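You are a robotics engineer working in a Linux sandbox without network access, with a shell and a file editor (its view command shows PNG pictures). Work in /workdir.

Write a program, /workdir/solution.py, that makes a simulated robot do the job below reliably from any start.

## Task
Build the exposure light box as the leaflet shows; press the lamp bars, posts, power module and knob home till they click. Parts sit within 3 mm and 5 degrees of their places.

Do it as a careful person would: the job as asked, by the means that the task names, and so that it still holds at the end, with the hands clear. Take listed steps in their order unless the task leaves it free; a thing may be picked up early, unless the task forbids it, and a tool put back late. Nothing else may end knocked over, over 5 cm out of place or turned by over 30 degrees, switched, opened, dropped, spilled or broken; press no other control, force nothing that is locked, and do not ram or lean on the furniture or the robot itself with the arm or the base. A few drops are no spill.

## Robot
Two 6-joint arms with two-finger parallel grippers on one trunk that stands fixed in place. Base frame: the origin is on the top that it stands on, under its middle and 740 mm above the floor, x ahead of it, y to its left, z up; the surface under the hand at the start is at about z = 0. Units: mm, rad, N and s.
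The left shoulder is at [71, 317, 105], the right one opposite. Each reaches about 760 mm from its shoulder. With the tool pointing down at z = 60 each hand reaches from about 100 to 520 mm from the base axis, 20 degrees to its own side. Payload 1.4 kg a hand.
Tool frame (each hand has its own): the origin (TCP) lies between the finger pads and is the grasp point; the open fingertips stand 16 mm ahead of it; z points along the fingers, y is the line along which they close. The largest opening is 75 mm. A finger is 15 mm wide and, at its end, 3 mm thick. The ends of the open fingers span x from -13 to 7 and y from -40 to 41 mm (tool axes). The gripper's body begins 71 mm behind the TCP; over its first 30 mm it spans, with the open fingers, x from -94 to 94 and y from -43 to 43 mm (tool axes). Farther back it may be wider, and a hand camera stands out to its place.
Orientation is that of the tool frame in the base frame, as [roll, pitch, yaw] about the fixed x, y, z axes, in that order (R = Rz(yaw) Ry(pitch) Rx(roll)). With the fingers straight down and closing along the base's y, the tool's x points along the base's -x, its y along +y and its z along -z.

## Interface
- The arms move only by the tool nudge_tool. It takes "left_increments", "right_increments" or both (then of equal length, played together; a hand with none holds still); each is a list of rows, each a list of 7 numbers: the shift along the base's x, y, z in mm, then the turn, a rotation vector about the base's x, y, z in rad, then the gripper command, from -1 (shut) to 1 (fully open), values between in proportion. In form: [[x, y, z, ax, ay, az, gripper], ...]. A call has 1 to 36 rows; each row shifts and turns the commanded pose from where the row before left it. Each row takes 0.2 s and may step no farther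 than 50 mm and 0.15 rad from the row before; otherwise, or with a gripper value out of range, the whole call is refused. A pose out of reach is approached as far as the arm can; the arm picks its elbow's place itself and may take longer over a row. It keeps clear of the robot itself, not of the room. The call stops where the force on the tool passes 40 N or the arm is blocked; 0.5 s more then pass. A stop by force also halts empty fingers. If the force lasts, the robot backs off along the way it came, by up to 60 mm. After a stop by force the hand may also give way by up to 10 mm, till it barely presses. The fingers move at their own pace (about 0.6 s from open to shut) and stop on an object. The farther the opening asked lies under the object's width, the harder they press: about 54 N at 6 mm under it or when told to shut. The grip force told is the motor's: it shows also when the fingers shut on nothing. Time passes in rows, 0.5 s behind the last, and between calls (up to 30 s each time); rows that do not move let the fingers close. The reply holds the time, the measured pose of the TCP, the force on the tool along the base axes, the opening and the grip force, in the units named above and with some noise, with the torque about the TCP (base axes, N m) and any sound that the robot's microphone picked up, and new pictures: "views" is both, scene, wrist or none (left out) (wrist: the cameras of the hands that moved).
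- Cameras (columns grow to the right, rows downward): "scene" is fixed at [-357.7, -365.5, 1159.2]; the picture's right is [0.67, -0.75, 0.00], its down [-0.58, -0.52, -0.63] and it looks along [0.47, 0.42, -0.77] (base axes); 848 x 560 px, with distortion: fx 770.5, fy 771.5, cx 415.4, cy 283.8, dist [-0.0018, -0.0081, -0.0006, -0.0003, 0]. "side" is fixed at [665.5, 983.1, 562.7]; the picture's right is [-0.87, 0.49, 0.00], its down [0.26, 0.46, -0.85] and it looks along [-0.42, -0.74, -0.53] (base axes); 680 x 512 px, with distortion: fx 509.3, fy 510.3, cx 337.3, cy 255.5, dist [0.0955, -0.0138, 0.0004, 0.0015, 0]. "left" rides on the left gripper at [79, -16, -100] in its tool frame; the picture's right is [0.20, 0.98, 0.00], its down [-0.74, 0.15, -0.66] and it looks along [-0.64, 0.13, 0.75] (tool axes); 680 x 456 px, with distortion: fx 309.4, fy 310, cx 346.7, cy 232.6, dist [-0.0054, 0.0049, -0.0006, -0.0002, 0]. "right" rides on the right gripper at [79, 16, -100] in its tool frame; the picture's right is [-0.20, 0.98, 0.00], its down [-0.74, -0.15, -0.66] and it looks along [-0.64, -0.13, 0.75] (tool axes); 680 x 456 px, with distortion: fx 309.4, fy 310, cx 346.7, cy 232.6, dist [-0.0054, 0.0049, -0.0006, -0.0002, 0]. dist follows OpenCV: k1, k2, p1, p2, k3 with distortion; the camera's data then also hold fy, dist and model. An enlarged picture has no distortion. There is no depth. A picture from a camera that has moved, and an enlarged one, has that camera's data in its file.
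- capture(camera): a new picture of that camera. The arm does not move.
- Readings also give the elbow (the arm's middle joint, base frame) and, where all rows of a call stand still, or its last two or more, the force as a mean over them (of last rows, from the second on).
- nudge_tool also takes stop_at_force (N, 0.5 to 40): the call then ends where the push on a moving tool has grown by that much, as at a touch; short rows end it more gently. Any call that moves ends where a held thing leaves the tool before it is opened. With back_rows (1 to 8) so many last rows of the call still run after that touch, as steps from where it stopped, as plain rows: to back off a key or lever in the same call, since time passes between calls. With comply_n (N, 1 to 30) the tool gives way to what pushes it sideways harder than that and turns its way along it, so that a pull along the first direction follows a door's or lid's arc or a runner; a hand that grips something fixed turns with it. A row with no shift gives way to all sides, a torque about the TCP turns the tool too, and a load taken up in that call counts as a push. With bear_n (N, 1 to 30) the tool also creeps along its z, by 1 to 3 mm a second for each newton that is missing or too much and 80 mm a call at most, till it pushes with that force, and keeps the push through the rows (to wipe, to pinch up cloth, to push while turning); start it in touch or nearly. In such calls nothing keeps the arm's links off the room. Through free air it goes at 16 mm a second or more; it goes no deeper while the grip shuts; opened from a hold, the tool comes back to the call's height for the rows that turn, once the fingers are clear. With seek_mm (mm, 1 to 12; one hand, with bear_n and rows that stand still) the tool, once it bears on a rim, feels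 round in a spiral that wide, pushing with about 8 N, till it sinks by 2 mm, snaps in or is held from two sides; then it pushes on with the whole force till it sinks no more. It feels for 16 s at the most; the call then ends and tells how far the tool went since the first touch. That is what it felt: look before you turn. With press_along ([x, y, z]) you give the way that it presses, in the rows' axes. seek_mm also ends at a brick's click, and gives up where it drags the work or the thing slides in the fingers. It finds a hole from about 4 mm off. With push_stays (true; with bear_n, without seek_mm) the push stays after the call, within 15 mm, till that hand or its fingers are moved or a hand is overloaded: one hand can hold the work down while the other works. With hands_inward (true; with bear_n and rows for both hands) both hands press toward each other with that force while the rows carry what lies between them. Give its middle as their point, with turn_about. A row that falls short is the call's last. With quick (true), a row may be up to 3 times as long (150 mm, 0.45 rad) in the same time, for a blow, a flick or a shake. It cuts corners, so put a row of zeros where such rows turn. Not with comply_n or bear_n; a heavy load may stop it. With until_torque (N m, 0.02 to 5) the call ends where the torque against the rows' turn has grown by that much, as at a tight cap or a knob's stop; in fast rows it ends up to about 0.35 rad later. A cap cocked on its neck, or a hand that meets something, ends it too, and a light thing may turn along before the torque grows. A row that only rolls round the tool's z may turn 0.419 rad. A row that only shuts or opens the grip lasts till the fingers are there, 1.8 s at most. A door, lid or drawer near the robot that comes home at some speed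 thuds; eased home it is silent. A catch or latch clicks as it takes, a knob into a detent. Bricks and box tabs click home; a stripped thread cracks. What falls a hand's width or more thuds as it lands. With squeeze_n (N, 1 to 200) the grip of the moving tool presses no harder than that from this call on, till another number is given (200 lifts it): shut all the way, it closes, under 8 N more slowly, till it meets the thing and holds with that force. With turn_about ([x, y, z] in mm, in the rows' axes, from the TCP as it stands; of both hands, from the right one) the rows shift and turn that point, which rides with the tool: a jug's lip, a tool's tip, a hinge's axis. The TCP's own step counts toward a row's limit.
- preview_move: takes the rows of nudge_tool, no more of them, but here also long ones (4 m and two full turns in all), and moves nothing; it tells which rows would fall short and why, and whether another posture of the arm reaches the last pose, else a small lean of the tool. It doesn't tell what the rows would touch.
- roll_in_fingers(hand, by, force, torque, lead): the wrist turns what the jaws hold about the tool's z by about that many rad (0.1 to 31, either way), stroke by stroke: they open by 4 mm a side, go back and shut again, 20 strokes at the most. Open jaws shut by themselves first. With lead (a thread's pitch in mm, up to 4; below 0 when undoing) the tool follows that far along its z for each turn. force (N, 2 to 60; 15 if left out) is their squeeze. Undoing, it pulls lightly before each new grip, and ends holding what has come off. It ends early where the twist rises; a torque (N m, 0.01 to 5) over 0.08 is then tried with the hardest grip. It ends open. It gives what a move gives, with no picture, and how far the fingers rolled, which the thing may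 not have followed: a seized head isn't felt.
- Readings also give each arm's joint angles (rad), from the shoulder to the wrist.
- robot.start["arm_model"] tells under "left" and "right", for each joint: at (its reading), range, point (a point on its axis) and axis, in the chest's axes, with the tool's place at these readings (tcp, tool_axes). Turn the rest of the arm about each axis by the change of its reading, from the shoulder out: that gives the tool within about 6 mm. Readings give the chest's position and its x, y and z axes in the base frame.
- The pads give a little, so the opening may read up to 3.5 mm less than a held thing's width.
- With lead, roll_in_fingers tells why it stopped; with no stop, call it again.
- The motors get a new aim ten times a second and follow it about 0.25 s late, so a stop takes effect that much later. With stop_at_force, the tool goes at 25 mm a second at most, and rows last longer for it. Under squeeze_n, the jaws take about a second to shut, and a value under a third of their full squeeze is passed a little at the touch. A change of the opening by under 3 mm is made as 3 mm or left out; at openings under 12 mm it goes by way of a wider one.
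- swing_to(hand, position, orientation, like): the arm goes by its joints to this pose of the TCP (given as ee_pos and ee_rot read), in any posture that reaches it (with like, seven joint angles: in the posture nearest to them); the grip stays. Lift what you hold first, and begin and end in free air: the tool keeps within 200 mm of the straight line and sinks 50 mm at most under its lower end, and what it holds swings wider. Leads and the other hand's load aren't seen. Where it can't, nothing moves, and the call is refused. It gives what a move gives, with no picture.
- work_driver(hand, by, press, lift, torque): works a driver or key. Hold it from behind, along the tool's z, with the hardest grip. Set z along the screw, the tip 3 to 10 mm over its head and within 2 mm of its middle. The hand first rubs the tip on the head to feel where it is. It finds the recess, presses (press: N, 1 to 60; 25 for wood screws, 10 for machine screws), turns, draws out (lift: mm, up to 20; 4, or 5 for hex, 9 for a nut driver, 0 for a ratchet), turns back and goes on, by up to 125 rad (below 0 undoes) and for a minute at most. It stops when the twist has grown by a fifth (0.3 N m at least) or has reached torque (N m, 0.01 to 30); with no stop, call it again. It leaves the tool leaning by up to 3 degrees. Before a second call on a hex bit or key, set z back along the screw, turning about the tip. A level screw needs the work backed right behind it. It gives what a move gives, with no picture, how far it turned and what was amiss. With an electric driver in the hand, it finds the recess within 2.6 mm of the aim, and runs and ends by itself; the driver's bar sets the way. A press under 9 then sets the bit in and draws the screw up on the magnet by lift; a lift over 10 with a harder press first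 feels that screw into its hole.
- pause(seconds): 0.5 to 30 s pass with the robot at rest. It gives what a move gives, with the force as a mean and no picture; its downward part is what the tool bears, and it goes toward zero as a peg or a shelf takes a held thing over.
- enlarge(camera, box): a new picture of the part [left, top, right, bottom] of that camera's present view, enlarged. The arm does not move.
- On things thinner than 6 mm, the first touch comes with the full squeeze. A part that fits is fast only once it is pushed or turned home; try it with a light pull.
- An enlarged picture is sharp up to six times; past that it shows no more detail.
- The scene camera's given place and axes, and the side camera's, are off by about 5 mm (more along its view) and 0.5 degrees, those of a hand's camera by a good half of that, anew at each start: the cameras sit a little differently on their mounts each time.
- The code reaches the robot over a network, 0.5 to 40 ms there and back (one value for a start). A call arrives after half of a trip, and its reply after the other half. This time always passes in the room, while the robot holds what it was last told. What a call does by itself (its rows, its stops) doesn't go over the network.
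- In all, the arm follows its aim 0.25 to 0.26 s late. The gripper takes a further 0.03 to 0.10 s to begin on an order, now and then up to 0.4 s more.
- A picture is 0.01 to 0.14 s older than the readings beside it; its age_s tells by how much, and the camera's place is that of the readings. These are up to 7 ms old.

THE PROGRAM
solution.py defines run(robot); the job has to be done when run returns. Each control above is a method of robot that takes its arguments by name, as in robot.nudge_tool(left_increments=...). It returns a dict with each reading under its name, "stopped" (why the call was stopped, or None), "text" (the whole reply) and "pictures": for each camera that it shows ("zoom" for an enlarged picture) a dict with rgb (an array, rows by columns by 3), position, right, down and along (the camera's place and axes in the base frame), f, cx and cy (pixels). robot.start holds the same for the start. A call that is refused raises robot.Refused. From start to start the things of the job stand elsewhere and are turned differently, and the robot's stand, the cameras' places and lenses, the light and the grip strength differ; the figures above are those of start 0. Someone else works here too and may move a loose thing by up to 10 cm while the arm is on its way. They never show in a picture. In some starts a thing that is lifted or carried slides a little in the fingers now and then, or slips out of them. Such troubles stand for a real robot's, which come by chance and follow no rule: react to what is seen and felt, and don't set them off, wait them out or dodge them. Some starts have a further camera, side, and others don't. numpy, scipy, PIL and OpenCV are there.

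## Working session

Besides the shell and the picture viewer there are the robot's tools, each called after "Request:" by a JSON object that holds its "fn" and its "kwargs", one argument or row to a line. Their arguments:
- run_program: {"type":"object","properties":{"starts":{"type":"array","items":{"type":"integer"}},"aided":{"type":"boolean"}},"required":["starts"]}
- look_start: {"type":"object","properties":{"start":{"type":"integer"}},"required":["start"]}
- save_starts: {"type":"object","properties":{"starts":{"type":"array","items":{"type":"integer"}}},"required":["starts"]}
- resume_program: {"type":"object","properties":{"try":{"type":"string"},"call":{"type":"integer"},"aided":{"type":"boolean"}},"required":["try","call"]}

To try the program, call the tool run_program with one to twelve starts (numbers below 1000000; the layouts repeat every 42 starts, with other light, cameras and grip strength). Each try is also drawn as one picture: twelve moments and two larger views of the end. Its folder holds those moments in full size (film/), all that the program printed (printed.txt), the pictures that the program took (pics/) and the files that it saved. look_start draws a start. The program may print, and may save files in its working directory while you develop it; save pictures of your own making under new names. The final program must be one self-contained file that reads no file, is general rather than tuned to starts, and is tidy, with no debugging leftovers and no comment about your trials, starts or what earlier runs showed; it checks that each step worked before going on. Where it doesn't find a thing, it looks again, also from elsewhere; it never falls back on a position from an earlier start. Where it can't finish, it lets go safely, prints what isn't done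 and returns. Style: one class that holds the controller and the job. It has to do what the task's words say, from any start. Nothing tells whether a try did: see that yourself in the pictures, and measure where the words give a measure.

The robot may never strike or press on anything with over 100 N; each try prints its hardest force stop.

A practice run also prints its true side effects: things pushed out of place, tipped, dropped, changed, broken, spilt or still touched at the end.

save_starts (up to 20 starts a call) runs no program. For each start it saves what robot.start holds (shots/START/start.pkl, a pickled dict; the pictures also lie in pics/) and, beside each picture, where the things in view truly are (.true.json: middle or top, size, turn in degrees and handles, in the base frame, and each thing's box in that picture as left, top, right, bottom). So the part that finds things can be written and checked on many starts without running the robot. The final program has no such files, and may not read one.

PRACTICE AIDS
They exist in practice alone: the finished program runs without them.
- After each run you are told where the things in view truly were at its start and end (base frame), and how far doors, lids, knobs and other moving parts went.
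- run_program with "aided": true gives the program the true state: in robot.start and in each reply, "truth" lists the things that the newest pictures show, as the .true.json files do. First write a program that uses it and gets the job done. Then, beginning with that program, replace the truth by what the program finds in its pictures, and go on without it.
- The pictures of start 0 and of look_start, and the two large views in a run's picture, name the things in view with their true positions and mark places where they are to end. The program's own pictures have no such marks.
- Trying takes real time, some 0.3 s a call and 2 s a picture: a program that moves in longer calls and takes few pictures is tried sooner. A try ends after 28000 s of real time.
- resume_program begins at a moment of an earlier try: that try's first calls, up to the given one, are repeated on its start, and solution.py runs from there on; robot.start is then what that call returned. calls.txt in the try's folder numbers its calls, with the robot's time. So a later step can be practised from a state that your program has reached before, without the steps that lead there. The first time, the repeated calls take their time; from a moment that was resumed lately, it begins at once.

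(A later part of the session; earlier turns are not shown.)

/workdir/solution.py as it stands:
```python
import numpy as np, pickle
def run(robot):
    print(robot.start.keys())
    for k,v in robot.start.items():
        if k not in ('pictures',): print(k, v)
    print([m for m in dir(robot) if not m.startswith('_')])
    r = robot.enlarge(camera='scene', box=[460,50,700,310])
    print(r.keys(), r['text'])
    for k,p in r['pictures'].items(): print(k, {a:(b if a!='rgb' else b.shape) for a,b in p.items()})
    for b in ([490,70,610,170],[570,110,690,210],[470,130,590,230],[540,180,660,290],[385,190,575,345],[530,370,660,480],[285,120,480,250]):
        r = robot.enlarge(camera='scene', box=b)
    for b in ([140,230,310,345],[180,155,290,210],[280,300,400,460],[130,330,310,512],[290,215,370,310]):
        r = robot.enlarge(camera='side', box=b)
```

```bash
cd /workdir; cat > mont.py <<'EOF'
import sys, cv2, numpy as np
def mont(files, out, cols=3, w=560):
    ims=[]
    for f in files:
        im=cv2.imread(f) if isinstance(f,str) else f
        im=cv2.resize(im,(w,int(im.shape[0]*w/im.shape[1])),interpolation=cv2.INTER_AREA)
        if isinstance(f,str): cv2.putText(im,f[-34:],(4,14),0,0.45,(0,255,255),1)
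        ims.append(im)
    h=max(i.shape[0] for i in ims)
    ims=[np.pad(i,((0,h-i.shape[0]),(0,0),(0,0))) for i in ims]
    while len(ims)%cols: ims.append(np.zeros_like(ims[0]))
    cv2.imwrite(out,np.vstack([np.hstack(ims[i:i+cols]) for i in range(0,len(ims),cols)]))
if __name__=='__main__':
    mont(sys.argv[4:],sys.argv[1],int(sys.argv[2]),int(sys.argv[3]))
EOF
python3 mont.py m1.png 3 600 $(for i in 1 2 3 4 5 6 7 8 9 10 11 12; do echo shots/$i/pics/000_scene.png; done)
python3 - <<'EOF'
import pickle, json, numpy as np, os
for s in range(30):
    st=pickle.load(open(f'shots/{s}/start.pkl','rb'))
    th=json.load(open(f'shots/{s}/pics/000_scene.true.json'))['things']
    print(s, list(st['pictures']), np.round(st['pictures']['scene']['position']), st['left_ee_pos'], st['right_ee_pos'], len(th))
    print('    ', ' | '.join(f"{t['name'].split()[0][:2]}{t['name'].split()[1][0]} {t['centre'][0]:.0f},{t['centre'][1]:.0f},{t['centre'][2]:.0f} {t['yaw']:.0f}" + (f" T{t['tilt']}" if t['tilt'] else '') for t in th))
EOF
```

```text
0 ['scene', 'right', 'left', 'side'] [-358. -366. 1159.] [214.2, 616.9, 111.6] [397.7, -297.0, 119.3] 16
     shw 350,527,41 -103 | shw 383,519,41 -103 | low 416,512,41 -103 | low 449,504,41 -103 | glt 564,477,17 -103 | prl 458,-57,28 -103 | lab 132,-9,8 121 | lab 273,-10,17 -103 | lab 316,-19,17 -103 | lab 273,-234,13 9 T8 | cop 229,-148,52 -103 | cop 283,-161,52 -103 | cop 336,-173,52 -103 | cop 390,-185,52 -103 | pom 313,294,21 -103 | tik 153,132,10 31
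1 ['scene', 'right', 'left', 'side'] [ -76. -190.  994.] [185.5, 626.7, 116.6] [395.6, -296.8, 122.0] 16
     shw 320,577,41 -102 | shw 353,570,41 -102 | low 386,563,41 -102 | low 419,557,41 -102 | glt 583,587,17 174 | prl 441,-5,28 -102 | lab 145,-52,13 -81 T9 | lab 255,39,17 -102 | lab 330,-161,17 -9 | lab 341,21,17 -102 | cop 214,-100,52 -102 | cop 268,-112,52 -102 | cop 322,-123,52 -102 | cop 376,-134,52 -102 | pom 288,344,21 -102 | tik 283,465,19 56
2 ['scene', 'right', 'left', 'side'] [ 40. 371. 984.] [398.1, 297.1, 120.8] [158.7, -540.0, 124.7] 16
     shw 225,90,41 -83 | shw 259,94,41 -83 | low 293,99,41 -83 | low 326,103,41 -83 | glt 443,118,17 -83 | prl 530,-420,28 -83 | lab 520,-641,8 21 T90 | lab 265,-471,16 16 T6 | lab 384,-434,17 -83 | lab 427,-428,17 -83 | cop 347,-585,52 -83 | cop 402,-578,52 -83 | cop 456,-571,52 -83 | cop 511,-564,52 -83 | pom 69,-103,12 38 | tik 175,13,10 -153
3 ['scene', 'right', 'left', 'side'] [-410.  729.  698.] [395.3, 296.9, 114.8] [397.3, -296.8, 120.4] 16
     shw 184,587,41 -85 | shw 218,590,41 -85 | low 252,592,41 -85 | low 286,595,41 -85 | glt 403,605,17 -85 | prl 466,63,28 -85 | lab 186,16,14 -142 T6 | lab 287,-52,17 -169 | lab 319,56,17 -85 | lab 275,-197,8 -33 | cop 276,-93,52 -85 | cop 330,-88,52 -85 | cop 385,-84,52 -85 | cop 440,-79,52 -85 | pom 87,453,12 19 | tik 110,111,10 -24
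4 ['scene', 'right', 'left', 'side'] [-157.  398.  888.] [398.2, 296.9, 110.8] [187.1, -628.4, 119.2] 16
     shw 159,38,41 -84 | shw 193,41,41 -84 | low 227,45,41 -84 | low 261,48,41 -84 | glt 378,60,17 -84 | prl 449,-481,28 -84 | lab 184,-594,14 -109 T9 | lab 258,-495,17 -84 | lab 325,-705,14 -25 T7 | lab 346,-486,17 -84 | cop 261,-640,52 -84 | cop 316,-635,52 -84 | cop 370,-630,52 -84 | cop 425,-624,52 -84 | pom 74,-475,12 165 | tik 39,-145,10 100
5 ['scene', 'right', 'left', 'side'] [-275.  630.  695.] [396.8, 297.0, 101.6] [396.9, -297.1, 123.3] 16
     shw 244,369,41 -96 | shw 278,366,41 -96 | low 312,363,41 -96 | low 346,359,41 -96 | glt 483,387,17 175 | prl 485,-306,28 -97 | lab 193,-168,17 -96 | lab 213,-437,8 -151 | lab 280,-177,17 -96 | lab 362,-163,17 -76 | cop 211,-316,52 -96 | cop 265,-321,52 -96 | cop 320,-327,52 -96 | cop 375,-332,52 -96 | pom 238,134,21 -96 | tik 239,-168,19 13
6 ['scene', 'right', 'left', 'side'] [  311. -1119.   806.] [397.1, 297.0, 115.4] [187.0, -628.3, 122.2] 16
     shw 206,-11,41 -77 | shw 239,-4,41 -77 | low 272,4,41 -77 | low 305,12,41 -77 | glt 420,39,17 -77 | prl 562,-487,28 -77 | lab 263,-616,8 -59 | lab 380,-787,8 168 | lab 418,-516,17 -77 | lab 461,-506,17 -77 | cop 397,-670,52 -77 | cop 451,-657,52 -77 | cop 504,-645,52 -77 | cop 558,-632,52 -77 | pom 132,-184,12 9 | tik 204,-448,10 -133
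7 ['scene', 'right', 'left', 'side'] [ 196. 1024.  692.] [394.0, 297.3, 113.6] [398.1, -297.2, 119.9] 16
     shw 247,575,41 -91 | shw 281,575,41 -91 | low 315,574,41 -91 | low 349,573,41 -91 | glt 467,571,17 -91 | prl 493,-15,28 178 | lab 156,-193,8 154 | lab 282,34,17 -91 | lab 326,34,17 -91 | lab 370,33,17 -91 | cop 268,-110,52 -91 | cop 323,-111,52 -91 | cop 378,-113,52 -91 | cop 433,-114,52 -91 | pom 144,435,12 175 | tik 172,110,10 -2
8 ['scene', 'right', 'left', 'side'] [-230.  462.  800.] [397.3, 296.6, 113.1] [188.5, -528.9, 120.5] 16
     shw 179,219,41 -78 | shw 212,226,41 -78 | low 246,233,41 -78 | low 279,240,41 -78 | glt 394,265,17 -78 | prl 526,-264,28 -78 | lab 512,-531,8 -146 | lab 264,-360,14 127 T9 | lab 382,-290,17 -78 | lab 425,-281,17 -78 | cop 358,-443,52 -78 | cop 412,-432,52 -78 | cop 466,-420,52 -78 | cop 519,-408,52 -78 | pom 96,103,12 -25 | tik 271,-206,19 -154
9 ['scene', 'right', 'left', 'side'] [-562. 1069.  850.] [396.6, 297.3, 112.9] [397.6, -296.9, 119.8] 16
     shw 163,552,41 -87 | shw 197,554,41 -87 | low 231,556,41 -87 | low 265,558,41 -87 | glt 408,644,17 -2 | prl 431,22,28 -87 | lab 157,-40,13 -69 T10 | lab 240,16,17 -87 | lab 284,18,17 -87 | lab 328,21,17 -87 | cop 237,-130,52 -87 | cop 292,-127,52 -87 | cop 347,-123,52 -87 | cop 401,-120,52 -87 | pom 194,319,21 -87 | tik 58,63,10 -164
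10 ['scene', 'right', 'left', 'side'] [-614. 1200. 1262.] [398.1, 296.9, 114.6] [398.8, -297.3, 125.6] 16
     shw 277,528,41 -94 | shw 311,526,41 -94 | low 345,523,41 -94 | low 379,521,41 -94 | glt 496,512,17 -94 | prl 474,-32,28 -94 | lab 151,-60,13 6 T4 | lab 284,-14,17 -94 | lab 328,-17,17 -94 | lab 388,-277,8 163 | cop 262,-158,52 -94 | cop 317,-162,52 -94 | cop 372,-165,52 -94 | cop 427,-169,52 -94 | pom 185,485,12 -115 | tik 268,168,19 -94
11 ['scene', 'right', 'left', 'side'] [ 473. 1115.  766.] [187.3, 628.4, 113.0] [387.9, -220.3, 120.3] 16
     shw 550,560,41 -127 | shw 577,539,41 -127 | low 604,519,41 -127 | low 631,498,41 -127 | glt 801,444,17 50 | prl 409,-17,28 -127 | lab 225,129,17 -127 | lab 106,-78,13 1 T5 | lab 295,76,17 -127 | lab 100,153,8 20 | cop 163,-6,52 -127 | cop 207,-40,52 -127 | cop 250,-73,52 -127 | cop 294,-106,52 -127 | pom 339,545,12 68 | tik 346,263,19 -127
12 ['scene', 'right', 'left', 'side'] [-223. -364.  792.] [218.6, 615.4, 112.5] [397.0, -296.9, 120.8] 16
     shw 357,598,41 -104 | shw 390,590,41 -104 | low 423,581,41 -104 | low 456,573,41 -104 | glt 570,544,17 -104 | prl 452,12,28 -104 | lab 233,-228,8 -53 | lab 193,-23,17 -9 | lab 311,53,17 -104 | lab 448,-185,16 -67 T8 | cop 221,-74,52 -104 | cop 274,-88,52 -104 | cop 328,-101,52 -104 | cop 381,-115,52 -104 | pom 208,522,12 -174 | tik 144,105,10 -149
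13 ['scene', 'right', 'left', 'side'] [-334.  272.  787.] [394.5, 296.7, 114.6] [187.8, -627.8, 120.1] 16
     shw 232,8,41 -80 | shw 265,14,41 -80 | low 299,20,41 -80 | low 332,26,41 -80 | glt 449,46,17 -80 | prl 559,-488,28 -80 | lab 269,-586,14 -1 T4 | lab 370,-516,17 -80 | lab 413,-484,17 92 | lab 493,-735,13 -117 T5 | cop 383,-661,52 -80 | cop 437,-651,52 -80 | cop 492,-642,52 -80 | cop 546,-633,52 -80 | pom 289,-221,21 -80 | tik 239,-105,19 -172
14 ['scene', 'right', 'left', 'side'] [-310. 1097. 1508.] [397.2, 297.2, 109.4] [397.4, -296.5, 119.1] 16
     shw 260,455,41 -93 | shw 294,453,41 -93 | low 328,451,41 -93 | low 362,449,41 -93 | glt 480,442,17 -93 | prl 464,-103,28 -93 | lab 297,-368,8 133 | lab 273,-86,17 -93 | lab 317,-89,17 -93 | lab 119,-79,8 -62 | cop 253,-230,52 -93 | cop 308,-234,52 -93 | cop 363,-237,52 -93 | cop 418,-240,52 -93 | pom 263,220,21 -93 | tik 196,21,15 100 T86
15 ['scene', 'right', 'left', 'side'] [-297. 1014. 1133.] [398.2, 296.6, 110.9] [398.2, -297.6, 118.2] 16
     shw 271,645,41 -94 | shw 304,642,41 -94 | low 338,640,41 -94 | low 372,637,41 -94 | glt 490,629,17 -94 | prl 468,84,28 -94 | lab 181,84,14 -31 T5 | lab 198,-147,8 -17 | lab 322,99,17 -94 | lab 361,116,17 81 | cop 256,-41,52 -94 | cop 311,-45,52 -94 | cop 366,-49,52 -94 | cop 421,-53,52 -94 | pom 271,409,21 -94 | tik 262,284,19 -94
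16 ['scene', 'right', 'left', 'side'] [-322. -351.  811.] [397.5, 297.1, 117.3] [397.6, -296.9, 124.4] 16
     shw 216,541,41 -92 | shw 250,540,41 -92 | low 284,540,41 -92 | low 318,539,41 -92 | glt 436,536,17 -92 | prl 438,-10,28 -92 | lab 377,-241,13 -56 T5 | lab 97,-26,8 81 | lab 246,-39,17 47 | lab 336,-2,17 -92 | cop 232,-144,52 -92 | cop 287,-146,52 -92 | cop 342,-147,52 -92 | cop 397,-149,52 -92 | pom 227,306,21 -92 | tik 223,181,19 -92
17 ['scene', 'right', 'left', 'side'] [-559. -720. 1430.] [397.8, 297.1, 112.1] [397.8, -297.3, 118.9] 16
     shw 279,663,41 -96 | shw 313,659,41 -96 | low 347,656,41 -96 | low 380,653,41 -96 | glt 553,701,17 -23 | prl 461,97,28 -96 | lab 151,133,13 161 T4 | lab 271,121,17 -96 | lab 419,-135,13 38 T5 | lab 104,-20,8 -96 | cop 246,-22,52 -96 | cop 301,-28,52 -96 | cop 355,-33,52 -96 | cop 410,-39,52 -96 | pom 273,427,21 -96 | tik 155,233,10 -10
18 ['scene', 'right', 'left', 'side'] [ 230. -514.  844.] [398.3, 296.8, 106.6] [397.7, -297.3, 118.0] 16
     shw 306,618,41 -98 | shw 339,614,41 -98 | low 373,609,41 -98 | low 407,604,41 -98 | glt 574,646,17 -7 | prl 463,45,28 -98 | lab 231,84,17 -98 | lab 274,77,17 -98 | lab 318,71,17 -98 | lab 172,29,8 73 | cop 242,-65,52 -98 | cop 297,-72,52 -98 | cop 351,-80,52 -98 | cop 406,-88,52 -98 | pom 289,383,21 -98 | tik 240,565,10 -98
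19 ['scene', 'right', 'left', 'side'] [451. 830. 828.] [238.2, 606.4, 111.7] [397.9, -296.7, 119.0] 16
     shw 274,431,41 -98 | shw 308,426,41 -98 | low 341,422,41 -98 | low 375,417,41 -98 | glt 492,401,17 -98 | prl 435,-141,28 -98 | lab 159,-114,14 57 T9 | lab 239,-152,17 73 | lab 291,-358,13 -64 T5 | lab 334,-122,17 -98 | cop 216,-253,52 -98 | cop 270,-260,52 -98 | cop 325,-267,52 -98 | cop 379,-275,52 -98 | pom 273,150,21 -99 | tik 289,307,19 -50
20 ['scene', 'right', 'left', 'side'] [-167.  778. 1271.] [395.3, 297.6, 118.7] [397.5, -296.9, 123.8] 16
     shw 232,472,41 -93 | shw 266,470,41 -93 | low 300,468,41 -93 | low 334,467,41 -93 | glt 452,460,17 -93 | prl 439,-85,28 -93 | lab 339,-336,8 -36 | lab 132,-157,13 134 T5 | lab 300,-109,17 90 | lab 336,-74,17 -93 | cop 229,-214,52 -93 | cop 284,-217,52 -93 | cop 339,-220,52 -93 | cop 394,-223,52 -93 | pom 135,-16,12 82 | tik 224,356,19 117
21 ['scene', 'right', 'left', 'side'] [-730. -769. 1472.] [396.2, 297.5, 113.4] [397.6, -297.3, 120.0] 16
     shw 271,391,41 -100 | shw 305,385,41 -100 | low 338,379,41 -100 | low 371,373,41 -100 | glt 487,352,17 -100 | prl 406,-187,28 -100 | lab 135,-147,15 -44 T6 | lab 450,-454,8 -59 | lab 263,-156,17 -100 | lab 306,-164,17 -100 | cop 182,-289,52 -100 | cop 236,-299,52 -100 | cop 290,-309,52 -100 | cop 344,-318,52 -100 | pom 246,157,21 -100 | tik 272,275,19 -39
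22 ['scene', 'right', 'left', 'side'] [ 280. -346.  997.] [396.7, 297.1, 113.3] [396.7, -296.9, 120.4] 16
     shw 301,607,41 -99 | shw 334,602,41 -99 | low 368,596,41 -99 | low 402,591,41 -99 | glt 518,572,17 -99 | prl 448,31,28 -99 | lab 179,-17,16 -112 T22 | lab 260,67,17 -99 | lab 304,60,17 -99 | lab 347,53,17 -99 | cop 226,-75,52 -99 | cop 280,-83,52 -99 | cop 334,-92,52 -99 | cop 389,-101,52 -99 | pom 107,129,12 -22 | tik 260,249,19 -99
23 ['scene', 'right', 'left', 'side'] [ -604. -1523.  1454.] [243.3, 493.3, 112.5] [398.0, -296.9, 119.6] 16
     shw 249,429,41 -95 | shw 283,426,41 -95 | low 317,423,41 -95 | low 351,420,41 -95 | glt 468,409,17 -95 | prl 437,-135,28 -95 | lab 228,-350,13 -145 T5 | lab 180,-162,17 3 | lab 291,-117,17 -95 | lab 335,-121,17 -95 | cop 223,-257,52 -95 | cop 278,-262,52 -95 | cop 332,-266,52 -95 | cop 387,-271,52 -95 | pom 142,-88,12 44 | tik 137,2,10 -136
24 ['scene', 'right', 'left', 'side'] [-247.  336.  804.] [398.4, 297.0, 121.5] [187.1, -627.8, 120.6] 16
     shw 224,-4,41 -83 | shw 258,0,41 -83 | low 292,4,41 -83 | low 326,8,41 -83 | glt 443,22,17 -83 | prl 525,-517,28 -83 | lab 120,-562,8 -167 | lab 335,-535,17 -83 | lab 378,-529,17 -83 | lab 422,-524,17 -83 | cop 341,-680,52 -83 | cop 395,-673,52 -83 | cop 450,-667,52 -83 | cop 505,-660,52 -83 | pom 118,-148,12 -95 | tik 185,-470,10 93
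25 ['scene', 'right', 'left', 'side'] [503. 975. 907.] [187.5, 628.7, 117.6] [397.6, -297.0, 120.2] 16
     shw 522,569,41 -123 | shw 551,551,41 -123 | low 579,532,41 -123 | low 608,513,41 -123 | glt 706,448,17 -123 | prl 421,-16,28 -123 | lab 162,92,15 -82 T7 | lab 264,93,17 -123 | lab 301,69,17 -123 | lab 141,-104,8 138 | cop 175,-22,52 -123 | cop 221,-52,52 -123 | cop 267,-82,52 -123 | cop 312,-113,52 -123 | pom 395,583,12 -111 | tik 339,259,19 -123
26 ['scene', 'right', 'left', 'side'] [-417.  838. 1019.] [397.1, 296.9, 105.9] [395.8, -296.8, 122.1] 16
     shw 242,477,41 -91 | shw 276,476,41 -91 | low 310,476,41 -91 | low 344,475,41 -91 | glt 462,472,17 -91 | prl 466,-73,28 -91 | lab 231,-63,17 -91 | lab 108,-104,8 -82 | lab 323,-29,17 -89 | lab 363,-66,17 -91 | cop 260,-208,52 -91 | cop 315,-210,52 -91 | cop 370,-211,52 -91 | cop 425,-212,52 -91 | pom 253,242,21 -91 | tik 160,20,10 135
27 ['scene', 'right', 'left', 'side'] [ 212. 1329.  928.] [396.4, 297.1, 113.4] [397.6, -296.9, 120.5] 16
     shw 248,553,41 -93 | shw 282,551,41 -93 | low 316,550,41 -93 | low 350,548,41 -93 | glt 502,612,17 5 | prl 459,-3,28 -93 | lab 170,-106,14 123 T7 | lab 269,12,17 -93 | lab 518,-135,17 -178 | lab 356,7,17 -93 | cop 250,-133,52 -93 | cop 305,-135,52 -93 | cop 360,-138,52 -93 | cop 415,-141,52 -93 | pom 138,111,12 -95 | tik 248,193,19 -93
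28 ['scene', 'right', 'left', 'side'] [-380. -637. 1573.] [396.8, 297.0, 113.8] [397.0, -296.8, 121.0] 16
     shw 252,664,41 -94 | shw 286,662,41 -94 | low 320,660,41 -94 | low 354,657,41 -94 | glt 472,650,17 -94 | prl 456,105,28 -94 | lab 354,-111,14 -48 T6 | lab 208,-88,8 6 T90 | lab 91,130,8 64 | lab 353,116,17 -94 | cop 245,-22,52 -94 | cop 300,-26,52 -94 | cop 355,-29,52 -94 | cop 410,-32,52 -94 | pom 119,583,12 166 | tik 171,160,10 -99
29 ['scene', 'right', 'left', 'side'] [-656. 1276. 1237.] [395.5, 296.9, 118.9] [398.4, -297.0, 125.3] 16
     shw 199,567,41 -88 | shw 233,568,41 -88 | low 267,569,41 -88 | low 301,570,41 -88 | glt 419,573,17 -88 | prl 451,29,28 -88 | lab 341,63,17 -91 | lab 260,28,17 -88 | lab 308,-186,14 153 T8 | lab 128,-59,8 -124 | cop 253,-117,52 -88 | cop 308,-115,52 -88 | cop 363,-114,52 -88 | cop 418,-112,52 -88 | pom 223,332,21 -88 | tik 55,129,10 -145
```

View /workdir/m1.png

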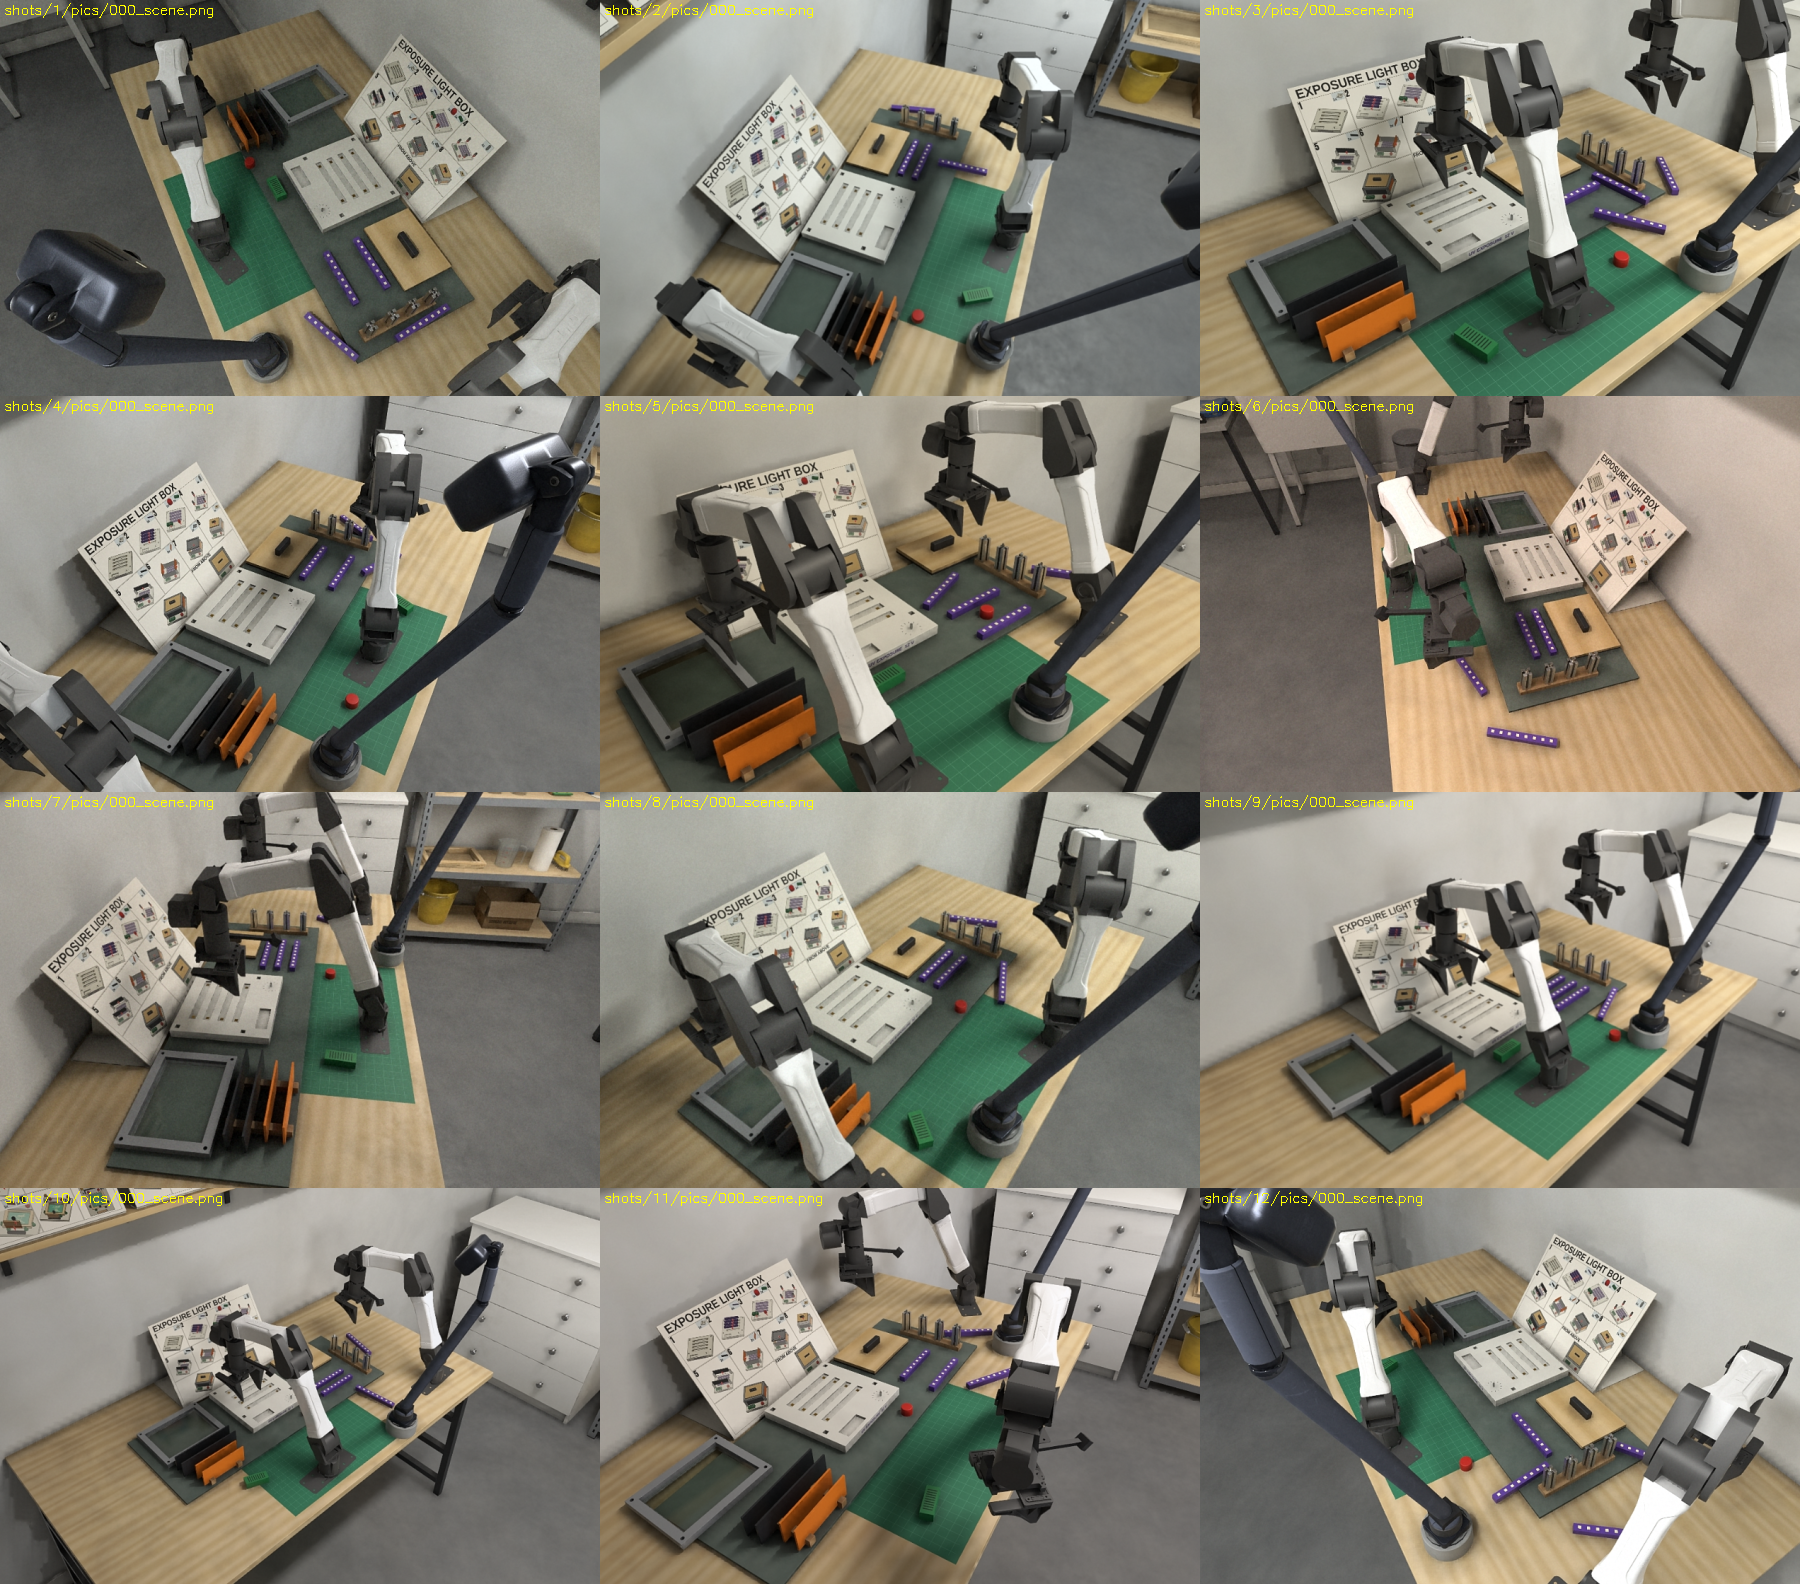

